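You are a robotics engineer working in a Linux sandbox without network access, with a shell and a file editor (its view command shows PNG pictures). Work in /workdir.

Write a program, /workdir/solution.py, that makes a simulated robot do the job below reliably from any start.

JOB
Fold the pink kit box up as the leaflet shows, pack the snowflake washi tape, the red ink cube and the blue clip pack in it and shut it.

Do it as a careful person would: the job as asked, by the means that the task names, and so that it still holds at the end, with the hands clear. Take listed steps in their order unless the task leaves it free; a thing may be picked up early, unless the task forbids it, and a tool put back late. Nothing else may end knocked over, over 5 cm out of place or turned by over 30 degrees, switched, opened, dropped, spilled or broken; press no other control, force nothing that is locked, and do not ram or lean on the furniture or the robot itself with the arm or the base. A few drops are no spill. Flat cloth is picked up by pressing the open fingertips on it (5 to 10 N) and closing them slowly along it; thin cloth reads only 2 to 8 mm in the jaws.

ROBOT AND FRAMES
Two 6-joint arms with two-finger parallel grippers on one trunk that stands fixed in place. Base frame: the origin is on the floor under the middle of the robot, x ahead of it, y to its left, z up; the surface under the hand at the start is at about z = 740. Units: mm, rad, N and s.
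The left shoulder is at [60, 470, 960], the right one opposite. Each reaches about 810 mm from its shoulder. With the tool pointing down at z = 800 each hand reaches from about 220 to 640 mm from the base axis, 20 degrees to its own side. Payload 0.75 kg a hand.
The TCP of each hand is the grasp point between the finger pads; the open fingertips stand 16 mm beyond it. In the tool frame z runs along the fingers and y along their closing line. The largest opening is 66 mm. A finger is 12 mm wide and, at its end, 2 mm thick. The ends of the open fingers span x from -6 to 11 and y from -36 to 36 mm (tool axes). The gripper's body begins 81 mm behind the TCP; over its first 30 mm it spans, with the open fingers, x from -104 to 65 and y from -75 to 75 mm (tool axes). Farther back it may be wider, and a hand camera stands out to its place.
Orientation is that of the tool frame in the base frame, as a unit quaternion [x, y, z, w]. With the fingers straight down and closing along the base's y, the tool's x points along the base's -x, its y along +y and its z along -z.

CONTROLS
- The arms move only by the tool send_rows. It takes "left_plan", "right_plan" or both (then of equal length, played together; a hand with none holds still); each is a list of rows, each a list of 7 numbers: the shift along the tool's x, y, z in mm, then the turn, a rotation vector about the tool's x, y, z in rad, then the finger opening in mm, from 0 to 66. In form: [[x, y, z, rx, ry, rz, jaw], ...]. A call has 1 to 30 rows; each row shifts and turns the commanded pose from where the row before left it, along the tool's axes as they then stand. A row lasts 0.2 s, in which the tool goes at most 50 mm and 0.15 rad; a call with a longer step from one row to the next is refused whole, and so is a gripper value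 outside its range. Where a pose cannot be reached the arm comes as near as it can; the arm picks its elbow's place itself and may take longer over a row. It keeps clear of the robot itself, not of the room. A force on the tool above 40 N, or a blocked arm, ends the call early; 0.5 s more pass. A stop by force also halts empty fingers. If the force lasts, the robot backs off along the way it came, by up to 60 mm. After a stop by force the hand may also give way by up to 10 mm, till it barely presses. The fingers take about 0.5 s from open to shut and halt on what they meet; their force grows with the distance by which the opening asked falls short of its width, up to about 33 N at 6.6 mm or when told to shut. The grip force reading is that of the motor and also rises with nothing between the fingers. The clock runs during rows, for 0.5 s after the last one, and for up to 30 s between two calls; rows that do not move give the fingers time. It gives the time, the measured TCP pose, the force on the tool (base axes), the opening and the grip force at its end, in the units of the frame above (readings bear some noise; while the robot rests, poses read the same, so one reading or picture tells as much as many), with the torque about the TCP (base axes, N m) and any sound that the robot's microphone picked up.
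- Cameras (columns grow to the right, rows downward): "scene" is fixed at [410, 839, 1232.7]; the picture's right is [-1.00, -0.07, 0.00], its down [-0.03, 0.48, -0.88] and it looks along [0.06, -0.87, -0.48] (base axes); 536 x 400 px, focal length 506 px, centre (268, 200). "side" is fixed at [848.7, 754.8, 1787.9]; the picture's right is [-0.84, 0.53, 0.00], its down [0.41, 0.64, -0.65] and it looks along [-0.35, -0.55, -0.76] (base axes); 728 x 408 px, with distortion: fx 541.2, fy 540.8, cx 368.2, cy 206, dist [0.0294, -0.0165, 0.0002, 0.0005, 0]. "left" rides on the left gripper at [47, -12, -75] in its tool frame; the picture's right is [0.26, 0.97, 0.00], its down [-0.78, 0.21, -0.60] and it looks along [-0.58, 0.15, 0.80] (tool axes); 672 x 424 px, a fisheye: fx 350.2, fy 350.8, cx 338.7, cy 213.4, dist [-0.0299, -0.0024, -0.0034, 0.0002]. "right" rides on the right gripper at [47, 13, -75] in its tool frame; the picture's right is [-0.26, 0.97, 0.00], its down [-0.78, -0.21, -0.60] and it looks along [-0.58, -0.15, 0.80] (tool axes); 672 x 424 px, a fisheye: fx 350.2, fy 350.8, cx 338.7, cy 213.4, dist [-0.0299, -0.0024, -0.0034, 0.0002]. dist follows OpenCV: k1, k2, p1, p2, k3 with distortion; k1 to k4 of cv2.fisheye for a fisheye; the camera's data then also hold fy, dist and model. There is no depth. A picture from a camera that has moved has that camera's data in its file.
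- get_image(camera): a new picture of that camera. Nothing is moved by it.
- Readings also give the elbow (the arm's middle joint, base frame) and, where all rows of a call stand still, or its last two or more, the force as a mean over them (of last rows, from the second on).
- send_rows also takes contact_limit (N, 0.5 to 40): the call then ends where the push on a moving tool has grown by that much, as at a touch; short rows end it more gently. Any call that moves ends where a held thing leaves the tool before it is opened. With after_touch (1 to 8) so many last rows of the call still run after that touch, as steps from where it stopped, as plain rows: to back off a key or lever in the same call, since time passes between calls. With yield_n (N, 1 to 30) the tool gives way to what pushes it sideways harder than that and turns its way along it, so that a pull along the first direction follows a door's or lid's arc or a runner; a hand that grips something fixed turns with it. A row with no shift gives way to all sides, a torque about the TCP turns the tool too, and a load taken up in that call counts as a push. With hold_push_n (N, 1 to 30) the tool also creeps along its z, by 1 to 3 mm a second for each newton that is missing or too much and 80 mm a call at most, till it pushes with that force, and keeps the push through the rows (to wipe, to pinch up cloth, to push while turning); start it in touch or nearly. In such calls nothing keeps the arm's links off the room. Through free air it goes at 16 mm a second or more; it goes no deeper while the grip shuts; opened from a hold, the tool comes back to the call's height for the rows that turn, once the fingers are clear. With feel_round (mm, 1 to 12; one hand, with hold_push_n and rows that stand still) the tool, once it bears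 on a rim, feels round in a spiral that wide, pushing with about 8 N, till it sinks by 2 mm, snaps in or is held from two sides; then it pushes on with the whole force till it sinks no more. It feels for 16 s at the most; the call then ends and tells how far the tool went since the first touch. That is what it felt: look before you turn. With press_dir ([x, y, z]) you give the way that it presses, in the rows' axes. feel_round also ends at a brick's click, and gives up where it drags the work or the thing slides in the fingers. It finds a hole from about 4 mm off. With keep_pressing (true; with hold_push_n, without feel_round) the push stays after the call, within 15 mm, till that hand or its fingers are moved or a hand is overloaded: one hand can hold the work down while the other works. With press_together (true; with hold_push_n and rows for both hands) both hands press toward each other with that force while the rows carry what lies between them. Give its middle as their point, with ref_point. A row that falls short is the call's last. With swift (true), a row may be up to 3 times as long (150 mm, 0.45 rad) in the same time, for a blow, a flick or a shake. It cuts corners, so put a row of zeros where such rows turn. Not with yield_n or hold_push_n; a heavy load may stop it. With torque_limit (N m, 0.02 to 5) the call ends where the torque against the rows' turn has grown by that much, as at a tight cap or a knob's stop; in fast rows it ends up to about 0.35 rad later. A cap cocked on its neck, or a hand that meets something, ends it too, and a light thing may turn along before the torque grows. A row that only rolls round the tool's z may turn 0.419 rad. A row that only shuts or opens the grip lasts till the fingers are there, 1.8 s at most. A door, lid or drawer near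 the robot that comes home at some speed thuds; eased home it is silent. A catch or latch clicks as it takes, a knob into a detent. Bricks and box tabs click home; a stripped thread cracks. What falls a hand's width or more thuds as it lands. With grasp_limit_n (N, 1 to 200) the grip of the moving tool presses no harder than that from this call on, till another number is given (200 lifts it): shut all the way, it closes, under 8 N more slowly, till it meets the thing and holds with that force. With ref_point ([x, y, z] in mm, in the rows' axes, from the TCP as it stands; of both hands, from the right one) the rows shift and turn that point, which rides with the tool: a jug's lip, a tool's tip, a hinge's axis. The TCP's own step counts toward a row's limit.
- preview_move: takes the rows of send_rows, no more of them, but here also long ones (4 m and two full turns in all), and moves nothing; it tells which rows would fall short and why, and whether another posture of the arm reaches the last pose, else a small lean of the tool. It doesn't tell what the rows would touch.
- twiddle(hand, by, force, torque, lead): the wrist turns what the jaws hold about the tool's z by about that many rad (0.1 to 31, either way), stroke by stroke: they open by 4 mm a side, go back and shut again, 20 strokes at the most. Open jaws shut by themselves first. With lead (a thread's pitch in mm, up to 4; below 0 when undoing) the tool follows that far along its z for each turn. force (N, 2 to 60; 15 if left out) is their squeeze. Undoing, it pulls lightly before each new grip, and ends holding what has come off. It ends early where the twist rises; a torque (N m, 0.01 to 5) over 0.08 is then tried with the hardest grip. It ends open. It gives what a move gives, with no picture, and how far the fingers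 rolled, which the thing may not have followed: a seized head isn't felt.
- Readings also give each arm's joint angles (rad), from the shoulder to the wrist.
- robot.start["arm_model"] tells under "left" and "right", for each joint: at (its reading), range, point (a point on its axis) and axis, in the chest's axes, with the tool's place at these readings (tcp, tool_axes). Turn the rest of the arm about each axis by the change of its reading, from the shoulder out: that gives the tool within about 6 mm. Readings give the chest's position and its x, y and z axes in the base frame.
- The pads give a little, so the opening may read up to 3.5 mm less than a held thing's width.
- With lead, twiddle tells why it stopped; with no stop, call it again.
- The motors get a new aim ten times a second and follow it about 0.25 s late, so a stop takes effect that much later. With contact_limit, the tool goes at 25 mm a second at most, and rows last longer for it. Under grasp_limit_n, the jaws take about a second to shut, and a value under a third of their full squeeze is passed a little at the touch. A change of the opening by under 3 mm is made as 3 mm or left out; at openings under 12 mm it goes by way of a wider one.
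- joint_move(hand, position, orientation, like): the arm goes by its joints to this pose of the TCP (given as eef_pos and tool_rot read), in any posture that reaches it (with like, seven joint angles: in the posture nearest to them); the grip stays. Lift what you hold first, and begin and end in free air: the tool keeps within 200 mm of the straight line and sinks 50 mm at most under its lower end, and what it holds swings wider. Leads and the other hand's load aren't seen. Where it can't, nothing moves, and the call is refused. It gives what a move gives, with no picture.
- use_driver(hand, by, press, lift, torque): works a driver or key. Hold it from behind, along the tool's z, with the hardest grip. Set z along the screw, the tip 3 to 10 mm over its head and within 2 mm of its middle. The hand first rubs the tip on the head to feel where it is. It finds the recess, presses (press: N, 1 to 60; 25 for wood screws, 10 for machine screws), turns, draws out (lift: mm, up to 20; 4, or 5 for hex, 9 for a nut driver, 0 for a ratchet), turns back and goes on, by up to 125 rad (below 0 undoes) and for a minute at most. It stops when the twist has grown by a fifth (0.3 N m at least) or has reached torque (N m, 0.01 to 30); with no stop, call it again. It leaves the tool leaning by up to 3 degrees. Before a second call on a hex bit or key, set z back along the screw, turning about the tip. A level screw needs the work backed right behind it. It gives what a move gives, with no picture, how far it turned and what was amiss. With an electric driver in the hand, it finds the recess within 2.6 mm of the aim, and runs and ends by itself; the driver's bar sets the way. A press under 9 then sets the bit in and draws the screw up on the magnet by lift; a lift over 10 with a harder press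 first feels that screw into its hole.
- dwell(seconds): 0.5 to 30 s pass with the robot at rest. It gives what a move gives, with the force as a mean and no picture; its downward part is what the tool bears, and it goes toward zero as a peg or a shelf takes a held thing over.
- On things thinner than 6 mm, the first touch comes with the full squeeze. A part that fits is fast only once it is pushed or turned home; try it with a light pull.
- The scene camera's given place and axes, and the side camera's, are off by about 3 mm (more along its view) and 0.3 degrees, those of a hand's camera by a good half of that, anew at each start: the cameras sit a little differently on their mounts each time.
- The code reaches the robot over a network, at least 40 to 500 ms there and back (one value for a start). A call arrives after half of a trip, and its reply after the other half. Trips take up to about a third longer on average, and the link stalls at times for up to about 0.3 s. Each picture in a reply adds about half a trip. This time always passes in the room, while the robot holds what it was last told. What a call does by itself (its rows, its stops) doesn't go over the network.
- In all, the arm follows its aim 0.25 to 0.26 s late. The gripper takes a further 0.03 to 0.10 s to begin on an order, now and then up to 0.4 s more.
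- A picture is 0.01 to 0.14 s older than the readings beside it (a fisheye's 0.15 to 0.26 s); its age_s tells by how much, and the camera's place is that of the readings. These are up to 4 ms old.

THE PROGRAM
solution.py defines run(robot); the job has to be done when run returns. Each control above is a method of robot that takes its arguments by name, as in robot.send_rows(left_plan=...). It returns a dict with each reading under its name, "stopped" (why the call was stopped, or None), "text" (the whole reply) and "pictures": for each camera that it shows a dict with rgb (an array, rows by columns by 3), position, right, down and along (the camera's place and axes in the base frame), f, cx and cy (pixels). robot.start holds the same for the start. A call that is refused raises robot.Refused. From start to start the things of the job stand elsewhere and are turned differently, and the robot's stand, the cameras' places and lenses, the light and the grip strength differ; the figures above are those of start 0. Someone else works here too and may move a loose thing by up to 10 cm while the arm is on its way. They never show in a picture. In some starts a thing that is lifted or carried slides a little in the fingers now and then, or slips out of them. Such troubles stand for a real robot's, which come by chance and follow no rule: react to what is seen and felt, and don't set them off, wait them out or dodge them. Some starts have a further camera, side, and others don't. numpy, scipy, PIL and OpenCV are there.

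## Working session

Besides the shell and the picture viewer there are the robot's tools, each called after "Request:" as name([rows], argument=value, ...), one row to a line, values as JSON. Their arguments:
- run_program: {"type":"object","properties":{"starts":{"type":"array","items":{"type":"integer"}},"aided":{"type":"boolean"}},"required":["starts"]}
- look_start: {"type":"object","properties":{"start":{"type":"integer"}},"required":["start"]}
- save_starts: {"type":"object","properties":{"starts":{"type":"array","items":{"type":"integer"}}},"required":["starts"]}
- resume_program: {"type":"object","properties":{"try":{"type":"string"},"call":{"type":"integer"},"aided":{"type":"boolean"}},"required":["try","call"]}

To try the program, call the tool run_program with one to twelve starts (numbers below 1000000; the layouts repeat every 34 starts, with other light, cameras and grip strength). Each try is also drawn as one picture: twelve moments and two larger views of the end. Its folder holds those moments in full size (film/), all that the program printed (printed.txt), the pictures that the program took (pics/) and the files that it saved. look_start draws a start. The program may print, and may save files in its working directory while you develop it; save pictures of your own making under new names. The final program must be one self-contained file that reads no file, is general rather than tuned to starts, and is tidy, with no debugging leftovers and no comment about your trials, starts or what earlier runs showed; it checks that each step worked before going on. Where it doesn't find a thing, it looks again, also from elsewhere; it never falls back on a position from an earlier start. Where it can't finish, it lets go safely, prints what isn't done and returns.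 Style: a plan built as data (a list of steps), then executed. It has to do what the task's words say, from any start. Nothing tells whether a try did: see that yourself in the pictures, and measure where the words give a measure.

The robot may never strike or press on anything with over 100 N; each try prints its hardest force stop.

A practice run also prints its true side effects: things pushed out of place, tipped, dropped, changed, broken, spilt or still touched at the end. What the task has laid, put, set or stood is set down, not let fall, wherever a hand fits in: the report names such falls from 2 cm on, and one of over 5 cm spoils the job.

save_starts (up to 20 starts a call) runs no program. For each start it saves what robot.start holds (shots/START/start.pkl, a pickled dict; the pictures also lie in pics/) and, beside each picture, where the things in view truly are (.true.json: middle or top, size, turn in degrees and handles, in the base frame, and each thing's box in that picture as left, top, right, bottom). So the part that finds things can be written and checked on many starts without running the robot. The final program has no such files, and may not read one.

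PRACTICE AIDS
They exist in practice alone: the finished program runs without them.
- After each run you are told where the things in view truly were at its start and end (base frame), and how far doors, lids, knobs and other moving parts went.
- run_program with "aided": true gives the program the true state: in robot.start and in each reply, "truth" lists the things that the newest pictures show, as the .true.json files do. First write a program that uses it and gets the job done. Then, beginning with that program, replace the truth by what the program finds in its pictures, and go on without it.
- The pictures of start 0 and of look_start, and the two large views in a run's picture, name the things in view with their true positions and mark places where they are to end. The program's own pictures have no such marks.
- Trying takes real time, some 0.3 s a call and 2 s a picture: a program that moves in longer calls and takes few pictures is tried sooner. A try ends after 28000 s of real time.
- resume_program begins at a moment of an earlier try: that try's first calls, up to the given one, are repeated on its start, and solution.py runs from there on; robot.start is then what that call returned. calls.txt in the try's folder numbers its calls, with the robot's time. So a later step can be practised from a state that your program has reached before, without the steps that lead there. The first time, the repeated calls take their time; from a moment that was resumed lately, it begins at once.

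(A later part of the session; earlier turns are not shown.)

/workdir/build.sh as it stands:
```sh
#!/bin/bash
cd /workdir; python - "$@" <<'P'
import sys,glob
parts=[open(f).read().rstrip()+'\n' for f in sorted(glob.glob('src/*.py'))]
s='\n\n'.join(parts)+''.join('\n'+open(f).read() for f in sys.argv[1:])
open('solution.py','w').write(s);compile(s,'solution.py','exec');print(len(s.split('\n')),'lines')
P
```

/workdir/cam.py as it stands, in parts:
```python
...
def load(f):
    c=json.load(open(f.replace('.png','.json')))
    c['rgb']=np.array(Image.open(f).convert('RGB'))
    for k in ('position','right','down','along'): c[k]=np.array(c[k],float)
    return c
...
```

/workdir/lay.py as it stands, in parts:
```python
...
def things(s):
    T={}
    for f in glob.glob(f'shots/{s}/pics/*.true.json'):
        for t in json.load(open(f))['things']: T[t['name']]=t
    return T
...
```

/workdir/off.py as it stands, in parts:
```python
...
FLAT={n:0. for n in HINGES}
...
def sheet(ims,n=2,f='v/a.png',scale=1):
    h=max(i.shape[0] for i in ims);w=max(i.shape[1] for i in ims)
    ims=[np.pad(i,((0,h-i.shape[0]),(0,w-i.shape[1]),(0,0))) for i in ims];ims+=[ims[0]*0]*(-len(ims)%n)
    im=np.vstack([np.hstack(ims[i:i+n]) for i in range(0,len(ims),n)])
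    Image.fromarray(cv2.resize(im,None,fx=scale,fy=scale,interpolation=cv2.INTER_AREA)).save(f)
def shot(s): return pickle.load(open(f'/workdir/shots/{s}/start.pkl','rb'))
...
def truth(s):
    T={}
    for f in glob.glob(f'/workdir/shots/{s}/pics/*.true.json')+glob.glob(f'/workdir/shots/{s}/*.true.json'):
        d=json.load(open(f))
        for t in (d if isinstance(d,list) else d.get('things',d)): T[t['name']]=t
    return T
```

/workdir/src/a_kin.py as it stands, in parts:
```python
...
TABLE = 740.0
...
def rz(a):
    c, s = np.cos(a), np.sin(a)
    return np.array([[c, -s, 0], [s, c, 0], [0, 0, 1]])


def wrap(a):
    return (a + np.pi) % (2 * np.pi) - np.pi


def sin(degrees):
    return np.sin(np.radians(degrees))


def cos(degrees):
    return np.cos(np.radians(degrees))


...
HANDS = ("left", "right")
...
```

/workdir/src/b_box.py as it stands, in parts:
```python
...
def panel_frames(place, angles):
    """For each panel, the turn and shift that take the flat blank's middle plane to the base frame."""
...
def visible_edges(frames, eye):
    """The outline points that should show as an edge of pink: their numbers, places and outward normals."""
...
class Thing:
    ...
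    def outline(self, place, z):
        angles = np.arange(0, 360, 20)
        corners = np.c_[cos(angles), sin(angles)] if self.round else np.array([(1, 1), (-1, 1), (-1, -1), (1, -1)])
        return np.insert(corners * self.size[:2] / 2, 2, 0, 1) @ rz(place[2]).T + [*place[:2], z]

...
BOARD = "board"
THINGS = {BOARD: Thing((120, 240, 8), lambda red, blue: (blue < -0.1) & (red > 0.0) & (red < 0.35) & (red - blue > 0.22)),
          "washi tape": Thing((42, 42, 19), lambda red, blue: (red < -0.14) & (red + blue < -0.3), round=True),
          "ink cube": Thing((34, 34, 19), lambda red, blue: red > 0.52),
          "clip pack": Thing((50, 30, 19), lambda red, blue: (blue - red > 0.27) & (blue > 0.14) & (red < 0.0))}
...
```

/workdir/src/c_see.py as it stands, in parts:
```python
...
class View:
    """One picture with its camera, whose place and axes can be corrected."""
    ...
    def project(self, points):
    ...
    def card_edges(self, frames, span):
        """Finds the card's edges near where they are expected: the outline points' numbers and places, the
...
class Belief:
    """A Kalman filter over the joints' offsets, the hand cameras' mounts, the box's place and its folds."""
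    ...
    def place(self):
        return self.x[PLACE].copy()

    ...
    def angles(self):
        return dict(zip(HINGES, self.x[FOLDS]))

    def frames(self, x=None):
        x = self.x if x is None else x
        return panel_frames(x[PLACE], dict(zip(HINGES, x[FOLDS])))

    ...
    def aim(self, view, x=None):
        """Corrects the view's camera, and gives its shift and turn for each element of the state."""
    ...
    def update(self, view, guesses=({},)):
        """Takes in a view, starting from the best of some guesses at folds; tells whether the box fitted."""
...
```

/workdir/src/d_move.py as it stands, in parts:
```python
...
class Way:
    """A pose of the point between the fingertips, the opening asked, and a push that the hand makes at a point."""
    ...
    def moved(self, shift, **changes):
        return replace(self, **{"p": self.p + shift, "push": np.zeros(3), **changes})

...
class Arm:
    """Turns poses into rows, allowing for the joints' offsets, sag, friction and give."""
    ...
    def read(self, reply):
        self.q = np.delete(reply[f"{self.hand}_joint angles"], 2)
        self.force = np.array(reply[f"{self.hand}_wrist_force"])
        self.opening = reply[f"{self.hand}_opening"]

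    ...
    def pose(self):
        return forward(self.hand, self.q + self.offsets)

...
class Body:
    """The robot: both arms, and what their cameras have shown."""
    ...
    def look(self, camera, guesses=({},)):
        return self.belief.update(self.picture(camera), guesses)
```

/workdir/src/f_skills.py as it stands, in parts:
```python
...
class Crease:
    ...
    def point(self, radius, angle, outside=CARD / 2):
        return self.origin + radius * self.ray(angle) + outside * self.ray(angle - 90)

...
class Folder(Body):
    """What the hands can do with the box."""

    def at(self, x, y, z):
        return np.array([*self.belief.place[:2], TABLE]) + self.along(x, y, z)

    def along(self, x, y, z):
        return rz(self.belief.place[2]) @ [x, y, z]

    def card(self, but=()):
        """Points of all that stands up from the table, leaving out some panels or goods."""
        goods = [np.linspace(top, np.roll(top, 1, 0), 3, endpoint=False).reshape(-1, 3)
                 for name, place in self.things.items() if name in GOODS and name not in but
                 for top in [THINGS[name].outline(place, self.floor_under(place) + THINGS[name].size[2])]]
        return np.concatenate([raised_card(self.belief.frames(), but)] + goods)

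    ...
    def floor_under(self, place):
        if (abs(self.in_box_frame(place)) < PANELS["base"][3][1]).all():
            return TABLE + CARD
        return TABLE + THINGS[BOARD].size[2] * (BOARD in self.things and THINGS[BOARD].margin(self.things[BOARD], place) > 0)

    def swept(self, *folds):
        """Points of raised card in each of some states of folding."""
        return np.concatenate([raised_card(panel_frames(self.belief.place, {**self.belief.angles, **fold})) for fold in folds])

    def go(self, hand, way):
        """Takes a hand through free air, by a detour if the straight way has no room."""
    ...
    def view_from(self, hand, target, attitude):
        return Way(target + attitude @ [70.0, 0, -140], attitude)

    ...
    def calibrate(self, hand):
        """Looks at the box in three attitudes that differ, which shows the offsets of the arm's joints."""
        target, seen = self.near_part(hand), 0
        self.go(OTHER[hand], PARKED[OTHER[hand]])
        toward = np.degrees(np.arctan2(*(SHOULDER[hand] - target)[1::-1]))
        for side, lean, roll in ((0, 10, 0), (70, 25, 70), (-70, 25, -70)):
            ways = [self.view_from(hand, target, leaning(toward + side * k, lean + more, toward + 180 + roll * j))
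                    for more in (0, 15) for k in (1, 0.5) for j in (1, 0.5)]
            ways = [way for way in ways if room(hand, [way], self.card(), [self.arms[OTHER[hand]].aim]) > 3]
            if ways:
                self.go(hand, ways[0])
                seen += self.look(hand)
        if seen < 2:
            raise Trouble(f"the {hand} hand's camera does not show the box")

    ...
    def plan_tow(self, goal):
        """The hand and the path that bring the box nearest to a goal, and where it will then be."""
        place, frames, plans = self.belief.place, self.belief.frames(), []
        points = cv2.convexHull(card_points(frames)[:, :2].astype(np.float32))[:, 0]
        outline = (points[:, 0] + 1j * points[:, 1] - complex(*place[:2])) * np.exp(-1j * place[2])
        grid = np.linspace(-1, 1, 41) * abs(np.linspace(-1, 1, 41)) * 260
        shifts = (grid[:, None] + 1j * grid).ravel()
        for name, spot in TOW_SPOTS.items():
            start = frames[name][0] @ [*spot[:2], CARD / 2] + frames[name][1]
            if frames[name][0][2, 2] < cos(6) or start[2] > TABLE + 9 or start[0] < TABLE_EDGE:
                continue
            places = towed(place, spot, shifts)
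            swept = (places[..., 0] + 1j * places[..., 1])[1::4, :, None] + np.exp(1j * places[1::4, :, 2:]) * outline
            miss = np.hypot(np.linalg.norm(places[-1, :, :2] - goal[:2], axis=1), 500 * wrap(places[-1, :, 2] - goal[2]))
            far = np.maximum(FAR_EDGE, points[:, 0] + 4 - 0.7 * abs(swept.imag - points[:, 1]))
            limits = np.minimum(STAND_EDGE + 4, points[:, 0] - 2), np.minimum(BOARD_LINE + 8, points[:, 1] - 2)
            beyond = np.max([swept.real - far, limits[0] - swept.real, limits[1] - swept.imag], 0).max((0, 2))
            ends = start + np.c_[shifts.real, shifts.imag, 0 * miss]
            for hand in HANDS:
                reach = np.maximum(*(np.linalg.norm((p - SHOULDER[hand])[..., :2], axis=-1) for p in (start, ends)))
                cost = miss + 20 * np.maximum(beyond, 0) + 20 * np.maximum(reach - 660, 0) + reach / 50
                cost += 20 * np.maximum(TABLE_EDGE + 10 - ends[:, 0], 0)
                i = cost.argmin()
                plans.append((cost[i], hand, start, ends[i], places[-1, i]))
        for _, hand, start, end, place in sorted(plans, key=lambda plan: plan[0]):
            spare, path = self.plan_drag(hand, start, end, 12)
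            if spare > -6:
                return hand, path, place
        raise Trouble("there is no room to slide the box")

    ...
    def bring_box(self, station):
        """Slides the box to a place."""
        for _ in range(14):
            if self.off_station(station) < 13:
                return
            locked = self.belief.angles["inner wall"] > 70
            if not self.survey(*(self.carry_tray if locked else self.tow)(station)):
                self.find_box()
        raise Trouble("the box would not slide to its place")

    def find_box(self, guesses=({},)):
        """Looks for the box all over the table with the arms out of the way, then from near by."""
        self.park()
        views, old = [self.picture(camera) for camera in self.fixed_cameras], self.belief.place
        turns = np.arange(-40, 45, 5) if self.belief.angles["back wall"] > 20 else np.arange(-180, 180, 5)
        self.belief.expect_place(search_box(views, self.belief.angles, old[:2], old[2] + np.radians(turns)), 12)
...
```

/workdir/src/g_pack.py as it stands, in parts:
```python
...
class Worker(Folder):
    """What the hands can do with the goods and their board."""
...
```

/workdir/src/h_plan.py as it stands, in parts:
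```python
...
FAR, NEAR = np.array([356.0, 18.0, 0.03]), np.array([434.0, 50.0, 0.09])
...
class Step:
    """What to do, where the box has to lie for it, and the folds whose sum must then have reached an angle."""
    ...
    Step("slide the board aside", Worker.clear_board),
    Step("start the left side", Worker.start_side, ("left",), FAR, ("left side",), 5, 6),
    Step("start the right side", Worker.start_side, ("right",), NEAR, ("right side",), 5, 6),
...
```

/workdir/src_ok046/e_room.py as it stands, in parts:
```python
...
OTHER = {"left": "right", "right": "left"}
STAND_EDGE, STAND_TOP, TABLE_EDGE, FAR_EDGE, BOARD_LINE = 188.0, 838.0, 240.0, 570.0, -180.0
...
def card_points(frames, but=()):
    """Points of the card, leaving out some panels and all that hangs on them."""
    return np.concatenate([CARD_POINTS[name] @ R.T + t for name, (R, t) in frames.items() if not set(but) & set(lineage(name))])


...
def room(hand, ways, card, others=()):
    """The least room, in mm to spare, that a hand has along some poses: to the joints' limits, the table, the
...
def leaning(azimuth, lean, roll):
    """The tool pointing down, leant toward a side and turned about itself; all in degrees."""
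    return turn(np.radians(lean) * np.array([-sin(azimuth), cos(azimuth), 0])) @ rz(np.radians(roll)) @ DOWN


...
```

View /workdir/v/a.png

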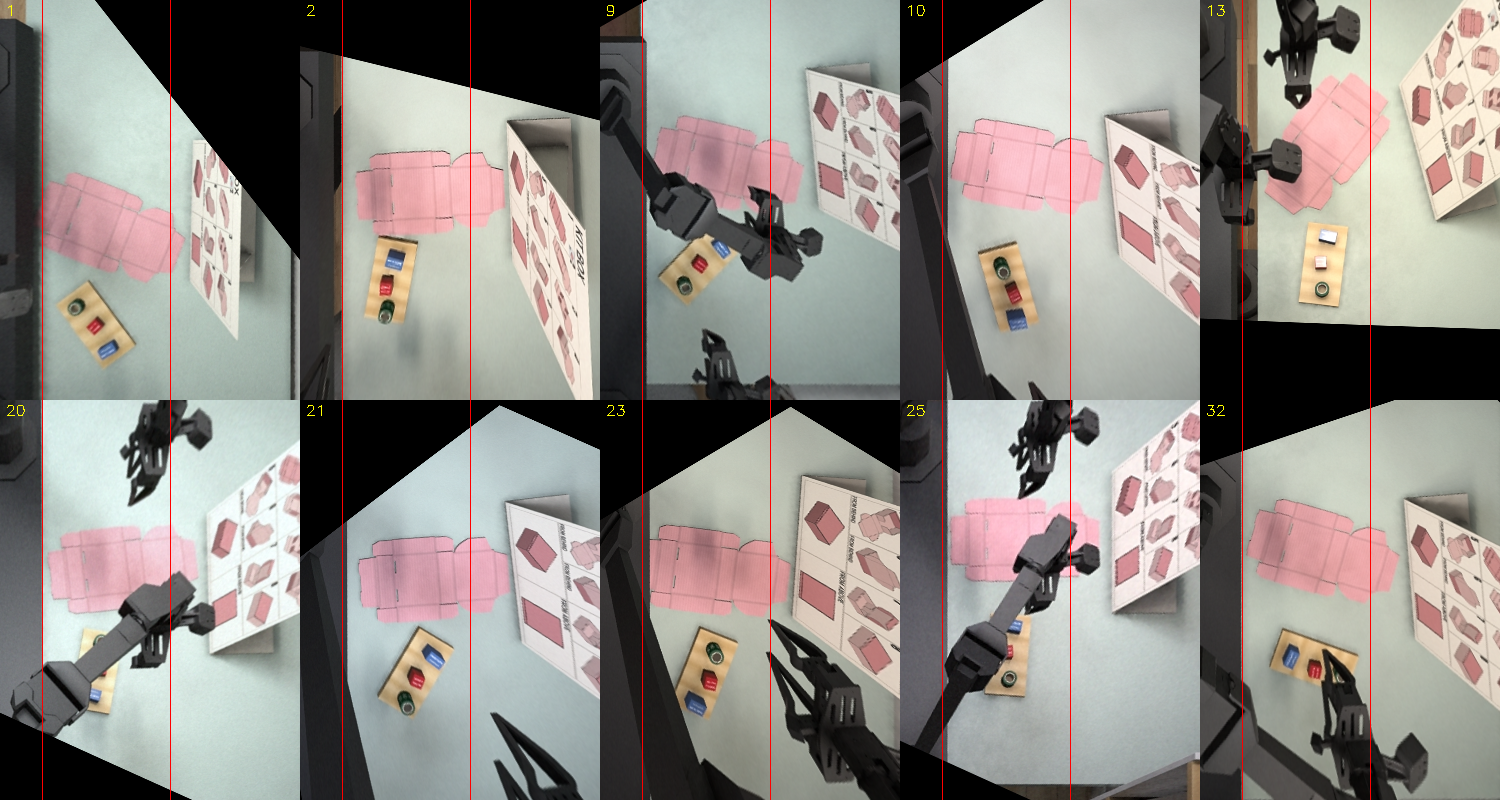

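```bash
cd /workdir && python - <<'E'
from off import *
L=[]
for s in range(34):
    st=shot(s);T=truth(s)['pink kit box'];P=card_points(panel_frames((*T['centre'][:2],np.radians(T['yaw'])),FLAT))
    print(s,int(P[:,0].min()),int(P[:,0].max()),end=' | ')
    for c in('scene','side'):
        v=View(c,st['pictures'][c]);L.append((v.eye[0]-0.8*(v.eye[2]-740),s,c))
L.sort(reverse=True);ims=[]
for _,s,c in L[:5]+[(0,1,'side')]:
    v=View(c,shot(s)['pictures'][c]);im=np.clip(255*(v.rgb/255.)**0.55,0,255).astype(np.uint8);print(s,c,v.eye)
    for x,col in((188,(255,0,0)),(140,(0,255,0))):
        for u in v.project(np.array([(x,y,740) for y in range(-500,600,25)])): cv2.circle(im,tuple(u.astype(int)),1,col,-1)
    ims.append(im)
sheet(ims,2,scale=0.9)
E
```

```text
0 259 679 | 1 156 612 | 2 226 673 | 3 290 597 | 4 213 607 | 5 158 568 | 6 305 675 | 7 197 653 | 8 321 568 | 9 210 668 | 10 214 670 | 11 208 643 | 12 241 628 | 13 245 628 | 14 249 604 | 15 363 682 | 16 213 662 | 17 151 607 | 18 262 711 | 19 274 544 | 20 205 657 | 21 235 684 | 22 261 702 | 23 169 621 | 24 317 564 | 25 206 647 | 26 238 605 | 27 301 608 | 28 250 617 | 29 251 562 | 30 286 616 | 31 155 605 | 32 201 659 | 33 256 711 | 23 scene [ 727.4  910.3 1042.9]
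3 side [ 741.9 -468.6 1379.5]
14 side [ 720.8 -410.4 1445.6]
1 side [ 799.2  257.  1602.5]
2 side [ 656.3 1024.4 1535.8]
1 side [ 799.2  257.  1602.5]
```

View /workdir/v/a.png

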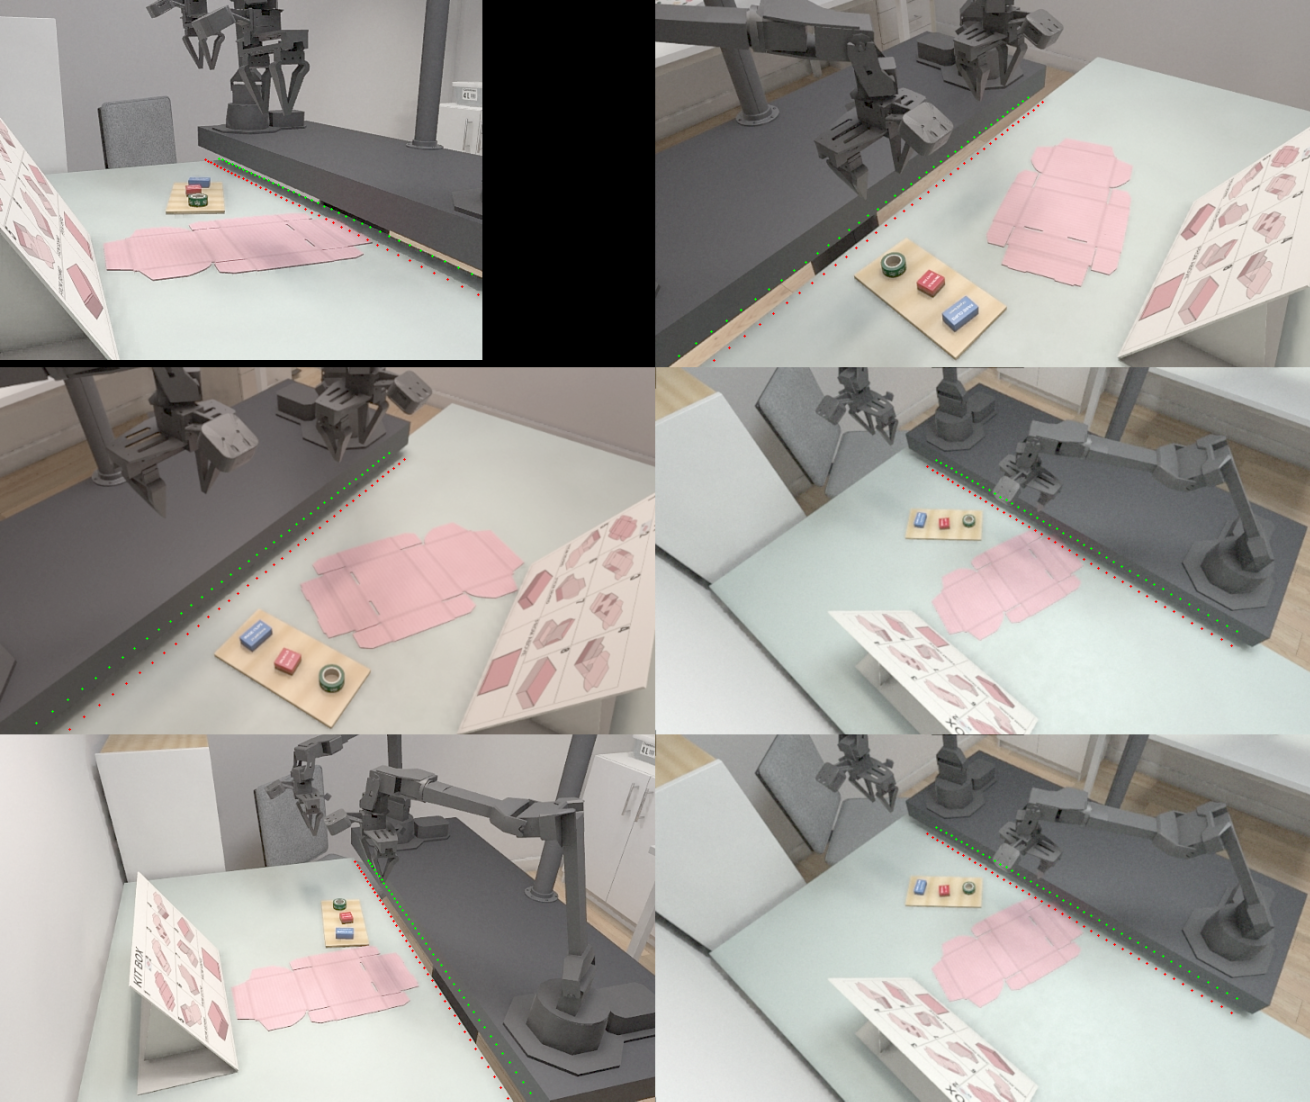

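```bash
cd /workdir && python - <<'E'
p='/workdir/src/f_skills.py';s=open(p).read()
def rep(a,b):
    global s
    assert s.count(a)==1,(a,s.count(a))
    s=s.replace(a,b)
rep('''            far = np.maximum(FAR_EDGE, points[:, 0] + 4 - 0.7 * abs(swept.imag - points[:, 1]))
            limits = np.minimum(STAND_EDGE + 4, points[:, 0] - 2), np.minimum(BOARD_LINE + 8, points[:, 1] - 2)
            beyond = np.max([swept.real - far, limits[0] - swept.real, limits[1] - swept.imag], 0).max((0, 2))
''','''            beyond = np.maximum(trespass(swept) - allowed, 0).max((0, 2))
''')
rep('''        grid = np.linspace(-1, 1, 41) * abs(''','''        far = lambda y: np.maximum(FAR_EDGE, self.farthest[0] + 8 - 0.15 * abs(y - self.farthest[1]))
        near = np.clip(self.farthest[0] - 490, 130, STAND_EDGE)
        trespass = lambda p: np.max([p.real - far(p.imag), near - p.real, BOARD_LINE + 8 - p.imag], 0)
        allowed = max(0, trespass(points[:, 0] + 1j * points[:, 1]).max())
        grid = np.linspace(-1, 1, 41) * abs(''')
rep("cost = miss + 20 * np.maximum(beyond, 0) + 20 *","cost = miss + 20 * beyond + 20 *")
rep('''            ways = [self.view_from(hand, target, leaning(toward + side * k, lean + more, toward + 180 + roll * j))
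                    for more in (0, 15) for k in (1, 0.5) for j in (1, 0.5)]
            ways = [way for way in ways if room(hand, [way], self.card(), [self.arms[OTHER[hand]].aim]) > 3]
            if ways:
                self.go(hand, ways[0])
                seen += self.look(hand)
''','''            ways = [self.view_from(hand, target, leaning(toward + side * k, lean + more, toward + 180 + roll * j))
                    .moved(back * np.array([cos(toward), sin(toward), 0.3]))
                    for back in (0, 70, 140, 210) for more in (0, 15) for k in (1, 0.5) for j in (1, 0.5)]
            way = next((way for way in ways if room(hand, [way], self.card(), [self.arms[OTHER[hand]].aim]) > 3), None)
            if way:
                self.go(hand, way)
                seen += self.look(hand)
''')
rep('''    """What the hands can do with the box."""
''','''    """What the hands can do with the box."""

    farthest = None
''')
open(p,'w').write(s)
p='/workdir/src/g_pack.py';s=open(p).read()
rep('''        self.find_box()
        for hand in HANDS:
            self.calibrate(hand)
''','''        self.find_box()
        self.calibrate_arms()
        self.farthest = max(card_points(self.belief.frames()), key=lambda point: point[0])

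    def calibrate_arms(self):
        for hand in HANDS:
            self.calibrate(hand)
''')
open(p,'w').write(s)
p='/workdir/src/h_plan.py';s=open(p).read()
rep('''    Step("start the left side"''','''    Step("bring the box between the arms", Worker.calibrate_arms, (), FAR),
    Step("start the left side"''')
open(p,'w').write(s)
E
(timeout 570 python dry.py -n 3 $(seq 0 16) > /tmp/d1.txt 2>&1 &) ; timeout 570 python dry.py -n 3 $(seq 17 33) > /tmp/d2.txt 2>&1; sleep 20; cat /tmp/d1.txt /tmp/d2.txt | cut -c1-150 | sed 's/rows [0-9]* cpu [0-9]*//' | tr '\n' '|'
```

```text
0  [2] tows 2 |1  [2] tows 3 |2  [2] tows 3 |3  [2] tows 2 |4  [2] tows 3 |5  [2] tows 3 |6  [2] tows 2 |7  [2] tows 3 |8  [2] tows 2 |9  [2] tows 4 |10  [2] tows 4 |11  [2] tows 3 |12  [2] tows 2 |13  [2] tows 4 |14  [2] tows 2 |15  [2] tows 2 |16  [2] tows 3 |17  [2] tows 3 |18  [2] tows 2 |19  [2] tows 2 |20  [2] tows 3 |21  [2] tows 3 |22  [2] tows 2 |23  [2] tows 4 |24  [2] tows 1 |25  [2] tows 3 |26  [2] tows 3 |27  [2] tows 1 |28  [2] tows 2 |29  [2] tows 1 |30  [2] tows 2 |31  [2] tows 3 |32  [2] tows 4 |33  [2] tows 3 |
```

```bash
cd /workdir && cat > harness.py <<'E'

# ================= dev harness
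import pickle,os,builtins,traceback,sys as _sys,time as _time
np.set_printoptions(precision=1,suppress=True,linewidth=200)
_LOG=open('log.txt','a')
def print(*a,**k):
    builtins.print(*a,**k,file=_LOG,flush=True)
    if a and str(a[0]).startswith(('Not done','The box is')): builtins.print(str(a[0])[:70])
def _short(n): return 'flap' if n=='lid flap' else 'lid' if n=='lid' else ''.join(w[0] for w in n.split())
LAST={};TN={'washi tape':'snowflake washi tape','ink cube':'red ink cube','clip pack':'blue clip pack','board':'goods board'}
class Spy:
    def __init__(s,robot,n=0): s.r=robot;s.start=robot.start;s.Refused=robot.Refused;s.n=n;s.T={};s.t=0;s.note(robot.start)
    def note(s,r):
        s.t=r.get('t',s.t);s.last=r
        for t in r.get('truth',[]): s.T[t['name'].replace('pink kit box ','')]=t
    def __getattr__(s,name):
        f=getattr(s.r,name)
        def g(**k):
            s.n+=1;r=f(**k);s.note(r)
            extra=[l for l in r['text'].split('\n') if not l.startswith(('left_','right_','t:','chest','truth'))and l.strip()]
            if name!='get_image' and (r['stopped'] or any(w in ' '.join(extra) for w in('short','ound','click','commanded','heard'))): print('   !',s.n,' | '.join(e for e in extra if 'joints allow' not in e)[:230])
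            return r
        return g
def show(body,tag,hand=None):
    s=body.robot;b=s.T.get('pink kit box');B=body.belief;o=f"{s.n} {tag}"
    if b: o+=f" {b['centre'][0]:.0f},{b['centre'][1]:.0f},{b['yaw']:.0f} "+(f"z{b['centre'][2]-741:.0f} t{b['tilt']} " if b['centre'][2]>742.5 else '')+' '.join(f"{_short(n)}={t['now']:.0f}" for n,t in s.T.items() if 'now' in t and abs(t['now']-LAST.get(n,0))>0.9)
    LAST.update({n:t['now'] for n,t in s.T.items() if 'now' in t and abs(t['now']-LAST.get(n,0))>0.9})
    if hand:
        a=body.arms[hand];R=rz(B.place[2]);f=lambda v:','.join(f'{x:.0f}' for x in v);o+=f" |@{f(R.T@(a.pose[0]-[*B.place[:2],740]))} e {f(R.T@(a.pose[0]-a.aim.p))} F {f(R.T@a.force)} o{a.opening}"
    print(o)
def overlay(v,frames,span=4):
    im=v.rgb.copy();i,p,_,_=visible_edges(frames,v.eye)
    for u in v.project(p):
        if abs(u).max()<2000: cv2.circle(im,tuple((u*8).astype(int)),7,(0,0,255),-1,cv2.LINE_AA,3)
    i,p,m,g,n=v.card_edges(frames,span)
    for u,mm in zip(v.project(p),m): cv2.circle(im,tuple((u*8).astype(int)),8,(0,200,0) if abs(mm)<1.5 else (255,120,0),-1,cv2.LINE_AA,3)
    return im
_update=Belief.update;SPY=[None]
def _upd(B,view,guesses=({},)):
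    pre=(B.x.copy(),B.P.copy());ok=_update(B,view,guesses);s=SPY[0];n=s.n;tag=f'{n:04d}_{view.camera}'
    bad=' '.join(f"{_short(k)}={a:.0f}"+(f"/{s.T[k]['now']:.0f}" if k in s.T else '') for k,a in B.angles.items() if (abs(a-s.T[k]['now'])>4.5 if k in s.T else abs(a)>3))
    pic=dict(view.data);pic['rgb']=cv2.imencode('.png',view.rgb)[1]
    if not ok or any(abs(a-s.T[k]['now'])>8 for k,a in B.angles.items() if k in s.T) or B.quality[0]<0.68*B.quality[1]:
        pickle.dump(dict(camera=view.camera,pic=pic,x=pre[0],P=pre[1],mounts=B.mounts,guesses=guesses,T=dict(s.T)),open(f'look_{tag}.pkl','wb'))
    cv2.imwrite(f'ov_{tag}.jpg',overlay(view,B.frames())[...,::-1])
    b=s.T.get('pink kit box');e=np.array([*(B.place[:2]-b['centre'][:2]),np.degrees(wrap(B.place[2]-np.radians(b['yaw'])))]) if b else B.place*[1,1,57.3]
    print(f"   look {n} {view.camera} {'ok' if ok else 'FAIL'} {B.quality[0]}/{B.quality[1]} s{B.surprise:.0f} {e} {bad}");return ok
Belief.update=_upd
_spot=Worker.spot
def _sp(b,view,name,span):
    ok=_spot(b,view,name,span);t=b.robot.T.get(TN[name]);p=b.things.get(name)
    e=np.array([*(p[:2]-t['centre'][:2]),np.degrees(p[2])-t.get('yaw',0)]) if t and ok else p
    if ok:
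        im=view.rgb.copy();fl=TABLE if name==BOARD else b.floor_under(p)
        for z in(fl,fl+THINGS[name].size[2]): cv2.polylines(im,[np.clip(view.project(THINGS[name].outline(p,z)),-999,2000).round().astype(np.int32)],True,(255,255,0))
        cv2.imwrite(f'ov_{b.robot.n:04d}_{name.split()[-1]}.jpg',im[...,::-1])
    print(f"   spot {b.robot.n} {view.camera} {name} {'ok' if ok else 'FAIL'} {b.quality[0]:.2f}/{b.quality[1]:.2f} {e}",t and [round(c) for c in t['centre']]);return ok
Worker.spot=_sp
def save(body,tag):
    A={h:{k:(vars(v) if k=='aim' else v) for k,v in vars(a).items() if k!='belief'} for h,a in body.arms.items()}
    rest={k:v for k,v in vars(body).items() if k not in('robot','belief','arms','taken_from')}
    pickle.dump(dict(B=vars(body.belief),A=A,rest=rest,n=body.robot.n,T=body.robot.T),open(f'ck_{tag}.pkl','wb'))
def begin(robot,ck=None):
    if not ck:
        SPY[0]=Spy(robot);return _Worker(SPY[0])
    d=pickle.load(open(ck,'rb'));b=_Worker.__new__(_Worker);b.things={};b.taken_from=None;vars(b).update(d['rest']);SPY[0]=b.robot=Spy(robot,d['n']);b.robot.T={**d['T'],**b.robot.T}
    b.belief=Belief.__new__(Belief);vars(b.belief).update(d['B']);b.arms={}
    for h,v in d['A'].items():
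        a=b.arms[h]=Arm.__new__(Arm);a.in_doubt=False;vars(a).update(v);a.aim=Way(**v['aim']);a.belief=b.belief
    return b
_play=Body.play;QUIET={'touch_down','let_up'}
def _pl(b,steps,free=False,**o):
    f=_sys._getframe(1)
    while f.f_code.co_name in('move','play','_pl','together','rise'): f=f.f_back
    try: _play(b,steps,free,**o)
    finally:
        if not free and f.f_code.co_name not in QUIET: show(b,f"{f.f_code.co_name[:9]}:{f.f_lineno} {list(steps)[0][0]}",list(steps)[0])
Body.play=_pl
_carry=carry_out;_Worker=Worker;_run=run;_ALL=list(PLAN);_T0=_time.time()
def carry_out(b,step):
    i=next(k for k,s in enumerate(_ALL) if s is step);save(b,i);print(f'== {i} {step.what}: call {b.robot.n} t {b.robot.t:.0f} real {_time.time()-_T0:.0f}')
    ok=_carry(b,step);show(b,'-> '+('done' if ok else 'FAILED'))
    if step is PLAN[-1]: save(b,i+1)
    return ok
def drive(robot,first=0,last=99,ck=None,prepare=None):
    global Worker
    b=begin(robot,ck);PLAN[:]=_ALL[first:last];Worker=lambda robot:b
    if prepare: prepare(b)
    try: _run(robot)
    except Exception: print(traceback.format_exc());builtins.print(traceback.format_exc()[-400:])
    print(f'== end: call {b.robot.n} t {b.robot.t:.0f} real {_time.time()-_T0:.0f}',' '.join(f"{_short(n)}={t['now']:.0f}" for n,t in b.robot.T.items() if 'now' in t))
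E
cat > x5.py <<'E'
def prep(b): b.board_home=np.array([403,-205,np.radians(63)]);b.farthest=np.array([562,380,0])
def run(robot): drive(robot,21,99,'/workdir/runs/045_start29/ck_flap.pkl',prep)
E
./build.sh harness.py x5.py && python - <<'E'
from off import *
print(list(enumerate(s.what for s in PLAN))[18:])
E
```

```text
1891 lines
[(18, 'fold the left lid wing'), (19, 'fold the right lid wing'), (20, 'fold the lid flap'), (21, 'pack the washi tape'), (22, 'pack the ink cube'), (23, 'pack the clip pack'), (24, 'shut the lid'), (25, "push the box out of the board's way"), (26, 'slide the board back')]
```

Request:
resume_program(try="045_start29", call=507, aided=true)

```text
start 29: the program ran to its end; ended at 1659 s after 167 calls; force stops 0; side effects: none; picture: runs/047_start29/film.png
truly, at the start (base frame, mm): pink kit box middle [396.0, 140.0, 741.0], turned -16.0 degrees; snowflake washi tape middle [475.0, -236.0, 757.0], turned -97.0 degrees; pink kit box inside top [396.0, 142.0, 743.0], turned -16.0 degrees; red ink cube middle [400.0, -213.0, 757.0], turned 71.0 degrees; blue clip pack middle [336.0, -166.0, 757.0], turned 57.0 degrees; goods board middle [403.0, -205.0, 744.0], turned 63.0 degrees; pink kit box front wall middle [371.0, 53.0, 741.0], turned to -0.0 degrees (shut 90.0, open 0.0); pink kit box left front ear middle [275.0, 78.0, 741.0], turned to -0.0 degrees (shut 90.0, open 0.0); pink kit box wall top middle [364.0, 27.0, 741.0], turned to -0.0 degrees (shut 90.0, open 0.0); pink kit box inner wall middle [357.0, 2.0, 741.0], turned to 0.0 degrees (shut 90.0, open 0.0); pink kit box left side middle [299.0, 167.0, 741.0], turned to -0.0 degrees (shut 90.0, open 0.0); pink kit box right front ear middle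 [467.0, 24.0, 741.0], turned to -0.0 degrees (shut 90.0, open 0.0); pink kit box back wall middle [420.0, 227.0, 741.0], turned to -0.0 degrees (shut 90.0, open 0.0); pink kit box right side middle [492.0, 113.0, 741.0], turned to -0.0 degrees (shut 90.0, open 0.0); pink kit box left back ear middle [324.0, 254.0, 741.0], turned to 0.0 degrees (shut 90.0, open 0.0); pink kit box right back ear middle [516.0, 200.0, 741.0], turned to 0.0 degrees (shut 90.0, open 0.0)
truly, at the end (base frame, mm): pink kit box middle [343.0, 53.0, 741.0], turned -1.0 degrees; snowflake washi tape middle [296.0, 56.0, 752.0], turned -95.0 degrees; pink kit box inside top [343.0, 54.0, 743.0], turned -1.0 degrees; red ink cube middle [340.0, 56.0, 752.0], turned 89.0 degrees; blue clip pack middle [390.0, 55.0, 752.0], turned 89.0 degrees; goods board middle [403.0, -225.0, 744.0], turned 69.0 degrees; pink kit box back wall middle [344.0, 120.0, 765.0], turned to 87.5 degrees (shut 90.0, open 0.0); pink kit box left back ear middle [294.0, 117.0, 765.0], turned to 89.5 degrees (shut 90.0, open 0.0); pink kit box right back ear middle [394.0, 116.0, 765.0], turned to 89.5 degrees (shut 90.0, open 0.0); pink kit box lid middle [343.0, 60.0, 785.0], turned to 95.6 degrees (shut 90.0, open 0.0); pink kit box left lid wing middle [271.0, 59.0, 768.0], turned to 87.8 degrees (shut 90.0, open 0.0); pink kit box left side middle [267.0, 53.0, 765.0], turned to 89.8 degrees (shut 90.0, open 0.0); pink kit box right lid wing middle [416.0, 57.0, 768.0], turned to 87.8 degrees (shut 90.0, open 0.0); pink kit box right side middle [420.0, 52.0, 765.0], turned to 89.8 degrees (shut 90.0, open 0.0)
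truly, parts that move: pink kit box front wall turns from 90 (shut) to 0 (open) degrees: -0 at the start, -2.4 to 91.3 on the way, 89.4 at the end; pink kit box left front ear turns from 90 (shut) to 0 (open) degrees: -0 at the start, -8.7 to 146.1 on the way, 89.6 at the end; pink kit box wall top turns from 90 (shut) to 0 (open) degrees: -0 at the start, -0.1 to 97.1 on the way, 87.3 at the end; pink kit box inner wall turns from 90 (shut) to 0 (open) degrees: 0 at the start, 0 to 110.7 on the way, 91.8 at the end; pink kit box left side turns from 90 (shut) to 0 (open) degrees: -0 at the start, -0 to 138.7 on the way, 89.8 at the end; pink kit box right front ear turns from 90 (shut) to 0 (open) degrees: -0 at the start, -6 to 145 on the way, 89.6 at the end; pink kit box back wall turns from 90 (shut) to 0 (open) degrees: -0 at the start, -7.5 to 90.5 on the way, 87.5 at the end; pink kit box right side turns from 90 (shut) to 0 (open) degrees: -0 at the start, -0 to 136.1 on the way, 89.8 at the end
The box is folded, packed and shut.
```

```bash
cd /workdir && cp -r src src_ok047; cut -c1-150 runs/047_start29/log.txt | grep -v "^[0-9]* \(carry_tra\|set_down\)"
```

```text
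== 21 pack the washi tape: call 507 t 1313 real 1111
   look 515 right ok 126/127 s1 [-3.9  3.8  0.3] wt=80/86 iw=99/93
   spot 517 scene washi tape ok 0.45/0.76 [21.  7. 93.] [474, -326, 757]
   spot 519 right washi tape ok 0.38/0.97 [ 1.  3. 93.] [474, -326, 757]
   plan 16 [np.float64(1.5707963267948966), 66.0, 1, 0]
   spot 521 right washi tape ok 0.42/0.94 [ 2.  3. 93.] [474, -326, 757]
524 pick:1659 r 360,12,1 wt=86 |@112,-344,8 e 0,-3,2 F -4,-0,7 o40.8
525 pick:1660 r 360,12,1  |@112,-345,69 e -0,-3,-1 F -1,1,-0 o40.8
526 pack:1685 r 360,12,1  |@-45,4,67 e -2,2,-3 F -3,-4,0 o40.8
   look 527 right ok 67/100 s0 [-3.8  2.9 -0.3] wt=80/86 iw=99/93
   spot 533 right washi tape ok 0.36/0.98 [-3.8  3.4 93. ] [313, 14, 752]
533 -> done 360,12,1 
== 22 pack the ink cube: call 533 t 1363 real 1152
   spot 535 scene ink cube ok 0.68/0.75 [18.   7.  -0.9] [398, -304, 757]
   spot 537 right ink cube ok 0.86/0.99 [ 1.   3.  90.1] [398, -304, 757]
   plan 16 [np.float64(4.71238898038469), 66.0, 1, 0]
   spot 539 right ink cube ok 0.83/1.00 [ 2.   3.  -0.9] [398, -304, 757]
542 pick:1659 r 360,12,1  |@41,-318,8 e 1,-2,2 F -1,-0,14 o33.6
543 pick:1660 r 360,12,1  |@39,-319,68 e -0,-2,-2 F -0,-0,-1 o33.6
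544 pack:1685 r 360,12,1  |@2,3,67 e -1,1,-3 F -4,-6,1 o33.6
   look 545 right FAIL 34/65 s0 [-3.8  2.9 -0.3] wt=80/86 iw=99/93
While trying to pack the ink cube: the box is not where it was
546 back_off:1703 r 360,12,1  |@3,4,67 e -0,2,-3 F -3,-5,-0 o33.6
   look 556 scene ok 264/327 s1 [4.3 7.3 1. ] wt=80/86 iw=99/93
   look 556 side ok 326/400 s0 [4.8 6.9 0.9] wt=80/86 iw=99/93
   look 558 left ok 196/236 s6 [-1.7  4.1  0.9] wt=80/86 iw=99/93
   spot 560 scene ink cube ok 0.68/0.75 [18.   7.  91.1] [399, -298, 757]
   spot 563 right ink cube ok 0.85/0.99 [ 1.   3.  87.8] [399, -298, 757]
   plan 16 [np.float64(4.71238898038469), 66.0, 1, 0]
   spot 565 right ink cube ok 0.84/1.00 [ 2.   3.  87.8] [399, -298, 757]
568 pick:1659 r 360,12,1  |@34,-315,8 e 2,-2,2 F -1,-0,10 o33.6
569 pick:1660 r 360,12,1  |@34,-314,67 e 2,-2,-3 F -1,-1,-2 o33.6
570 pack:1685 r 360,12,1  |@1,5,66 e -2,3,-4 F -3,-4,-0 o33.6
   look 571 right ok 42/65 s0 [-3.5  4.   0.7] wt=80/86 iw=99/93
   spot 577 right ink cube ok 0.78/0.94 [ -2.6   3.1 -91. ] [356, 16, 752]
577 -> done 360,14,1 
== 23 pack the clip pack: call 577 t 1448 real 1225
   spot 579 scene clip pack ok 0.74/0.89 [17.   8.  -1.4] [334, -257, 757]
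   spot 581 right clip pack ok 0.79/1.00 [2.  3.  0.9] [334, -257, 757]
   plan 11 [np.float64(0.0), 66.0, 1, -14]
   spot 583 right clip pack ok 0.82/0.98 [2.  2.  0.9] [334, -257, 757]
586 pick:1659 r 360,14,1  |@-27,-269,9 e 1,1,4 F -1,-2,16 o49.2
587 pick:1660 r 360,14,1  |@-29,-270,67 e -1,1,-3 F -1,0,-3 o49.2
588 pack:1685 r 360,14,1  |@45,2,66 e 1,0,-4 F -3,-5,-0 o49.2
   look 589 right FAIL 38/77 s0 [-3.5  2.   0.7] wt=80/86 iw=99/93
While trying to pack the clip pack: the box is not where it was
590 back_off:1703 r 360,14,1  |@46,3,66 e 1,1,-4 F -3,-4,1 o49.2
   look 600 scene ok 265/327 s0 [3.4 6.2 1. ] wt=80/86 iw=99/93
   look 600 side ok 322/400 s0 [3.8 5.9 0.9] wt=80/86 iw=99/93
   look 602 left ok 198/237 s3 [-1.4  4.3  1. ] wt=80/86 iw=99/93
   spot 604 scene clip pack ok 0.72/0.89 [17.   8.  -1.4] [334, -259, 757]
   spot 607 right clip pack ok 0.79/1.00 [2.  4.  0.9] [334, -259, 757]
   plan 11 [np.float64(3.141592653589793), 66.0, -1, 14]
   spot 609 right clip pack ok 0.52/0.89 [0.  5.  0.9] [334, -259, 757]
612 pick:1659 r 360,14,1  |@-32,-272,9 e 2,-0,4 F -2,-2,18 o49.2
613 pick:1660 r 360,14,1  |@-33,-271,68 e 1,0,-2 F 0,-0,-2 o49.2
614 pack:1685 r 360,14,1  |@47,1,67 e 2,-1,-3 F -3,-5,0 o49.2
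   look 615 right ok 117/140 s0 [-2.8  4.2  0.6] wt=80/86 iw=99/93
   spot 621 right clip pack ok 0.21/0.90 [-2.6  4.5  0.7] [407, 17, 752]
621 -> done 360,14,2 
== 24 shut the lid: call 621 t 1535 real 1295
   look 628 right ok 243/267 s0 [-2.9  3.9  0.2] wt=80/85 iw=99/94
   plan 11 left ('back wall', 1, 0)
   look 631 left ok 47/48 s1 [-3.1  1.6 -0.5] wt=80/85 iw=99/94
   look 635 left ok 43/48 s0 [-3.1  1.4 -0.6] wt=80/85 iw=99/94
637 swing_lid:1434 l 344,55,0 wt=87 iw=92 bw=74 lbe=88 rbe=88 lid=49 |@1,72,64 e 1,-2,1 F -2,1,2 o56.2
638 swing_lid:1435 l 344,55,0 bw=86 lbe=89 rbe=89 llw=86 lid=54 rlw=86 |@1,54,56 e 1,0,-1 F -1,4,3 o56.4
639 swing_lid:1436 l 344,55,0 bw=90 lid=59 |@1,48,56 e 1,1,-1 F 1,2,-0 o55.9
642 shut_lid:1454 l 343,51,0 lid=65 |@1,44,53 e 1,-1,0 F 1,1,2 o56.2
644 shut_lid:1457 r 343,53,0 flap=106 lid=67 |@3,-53,71 e 3,-2,-2 F -2,-6,2 o0.0
645 shut_lid:1459 l 343,53,0 bw=86 flap=101 lid=75 |@0,45,51 e 0,1,0 F -3,5,4 o55.9
646 shut_lid:1459 l 343,53,-1 llw=87 flap=92 lid=80 rlw=87 |@0,44,48 e 0,0,-1 F -3,4,3 o56.2
647 shut_lid:1459 l 343,53,-1 lid=83 |@1,44,45 e 1,1,-1 F -3,4,5 o56.2
648 shut_lid:1462 r 343,53,-1 bw=86 |@3,-88,98 e 3,-2,-2 F 2,1,-2 o0.0
649 shut_lid:1463 l 343,53,-1 flap=88 lid=92 |@1,42,39 e 1,-1,0 F -2,1,4 o56.2
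650 shut_lid:1465 r 343,53,-1  |@-1,-32,58 e -1,-0,-1 F -1,-1,1 o19.9
651 shut_lid:1466 r 343,53,-1 bw=88 lbe=90 rbe=90 flap=85 lid=95 |@-2,-32,51 e -2,-0,-4 F -1,-2,7 o19.9
   re-anchor [  5.  -60.7 106.3   6.3 -62.1   0.1]
   look 660 right ok 197/237 s3 [-2.8  3.1  0.6] wt=80/87 iw=99/92
660 -> done 343,53,-1 lbe=90 rbe=90
== 25 push the box out of the board's way: call 660 t 1626 real 1386
660 -> done 343,53,-1 
== 26 slide the board back: call 660 t 1626 real 1386
   spot 663 scene board ok 0.91/0.57 [ 7.   4.  -0.2] [405, -292, 744]
   spot 665 right board ok 0.82/0.48 [ 1.   4.  -0.2] [405, -292, 744]
   spot 665 right washi tape FAIL 0.00/0.48 [309.2  17.4   0. ] [296, 56, 752]
   spot 665 right ink cube FAIL 0.16/0.47 [353.4  19.1   0. ] [340, 56, 752]
   spot 665 right clip pack FAIL 0.00/-0.00 [404.4  21.5   1.6] [390, 55, 752]
669 drag:1106 r 343,53,-1  |@62,-261,8 e -3,1,0 F -3,1,20 o0.0
   spot 672 right board ok 0.84/0.48 [ 0.3  4.  -0.2] [403, -225, 744]
   spot 672 right washi tape FAIL 0.00/0.00 [309.2  17.4   0. ] [296, 56, 752]
   spot 672 right ink cube FAIL 0.16/0.54 [353.4  19.1   0. ] [340, 56, 752]
   spot 672 right clip pack FAIL 0.00/-0.00 [404.4  21.5   1.6] [390, 55, 752]
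672 -> done 343,53,-1 
The box is folded, packed and shut.
== end: call 674 t 1658 real 1410 fw=89 lfe=90 wt=87 iw=92 ls=90 rfe=90 bw=88 rs=90 lbe=90 rbe=90 llw=88 flap=84 lid=96 rlw=88
```

View /workdir/runs/047_start29/film.png

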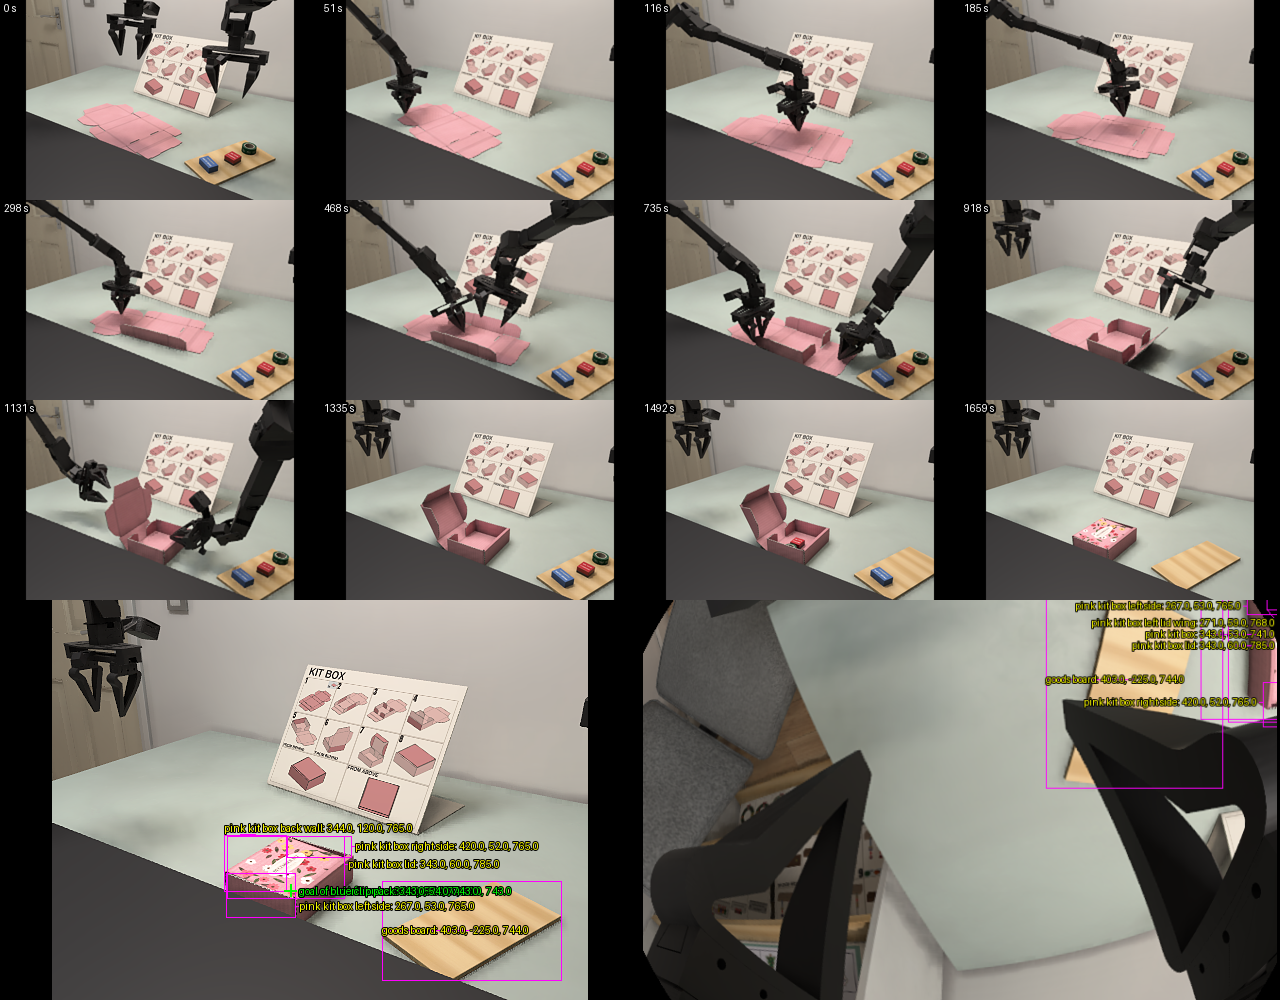

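```bash
cd /workdir && cat > ov.py <<'E'
import sys,glob,cv2,numpy as np
run=sorted(glob.glob(f'/workdir/runs/{sys.argv[1]}*'))[-1];ims=[]
for n in sys.argv[2:]:
    for f in sorted(glob.glob(f'{run}/ov_{int(n):04d}_*.jpg'))[:1]:
        im=cv2.resize(cv2.imread(f),(672,424));cv2.putText(im,n,(5,18),0,0.6,(0,255,255),2);ims.append(im)
ims+=[ims[0]*0]*(len(ims)%2)
im=np.vstack([np.hstack(ims[i:i+2]) for i in range(0,len(ims),2)]);k=1 if len(ims)<=4 else 0.8
cv2.imwrite('/workdir/v/a.png',cv2.resize(im,None,fx=k,fy=k,interpolation=cv2.INTER_AREA))
E
python ov.py 047 545 589 621 660
```

```text
(no output)
```

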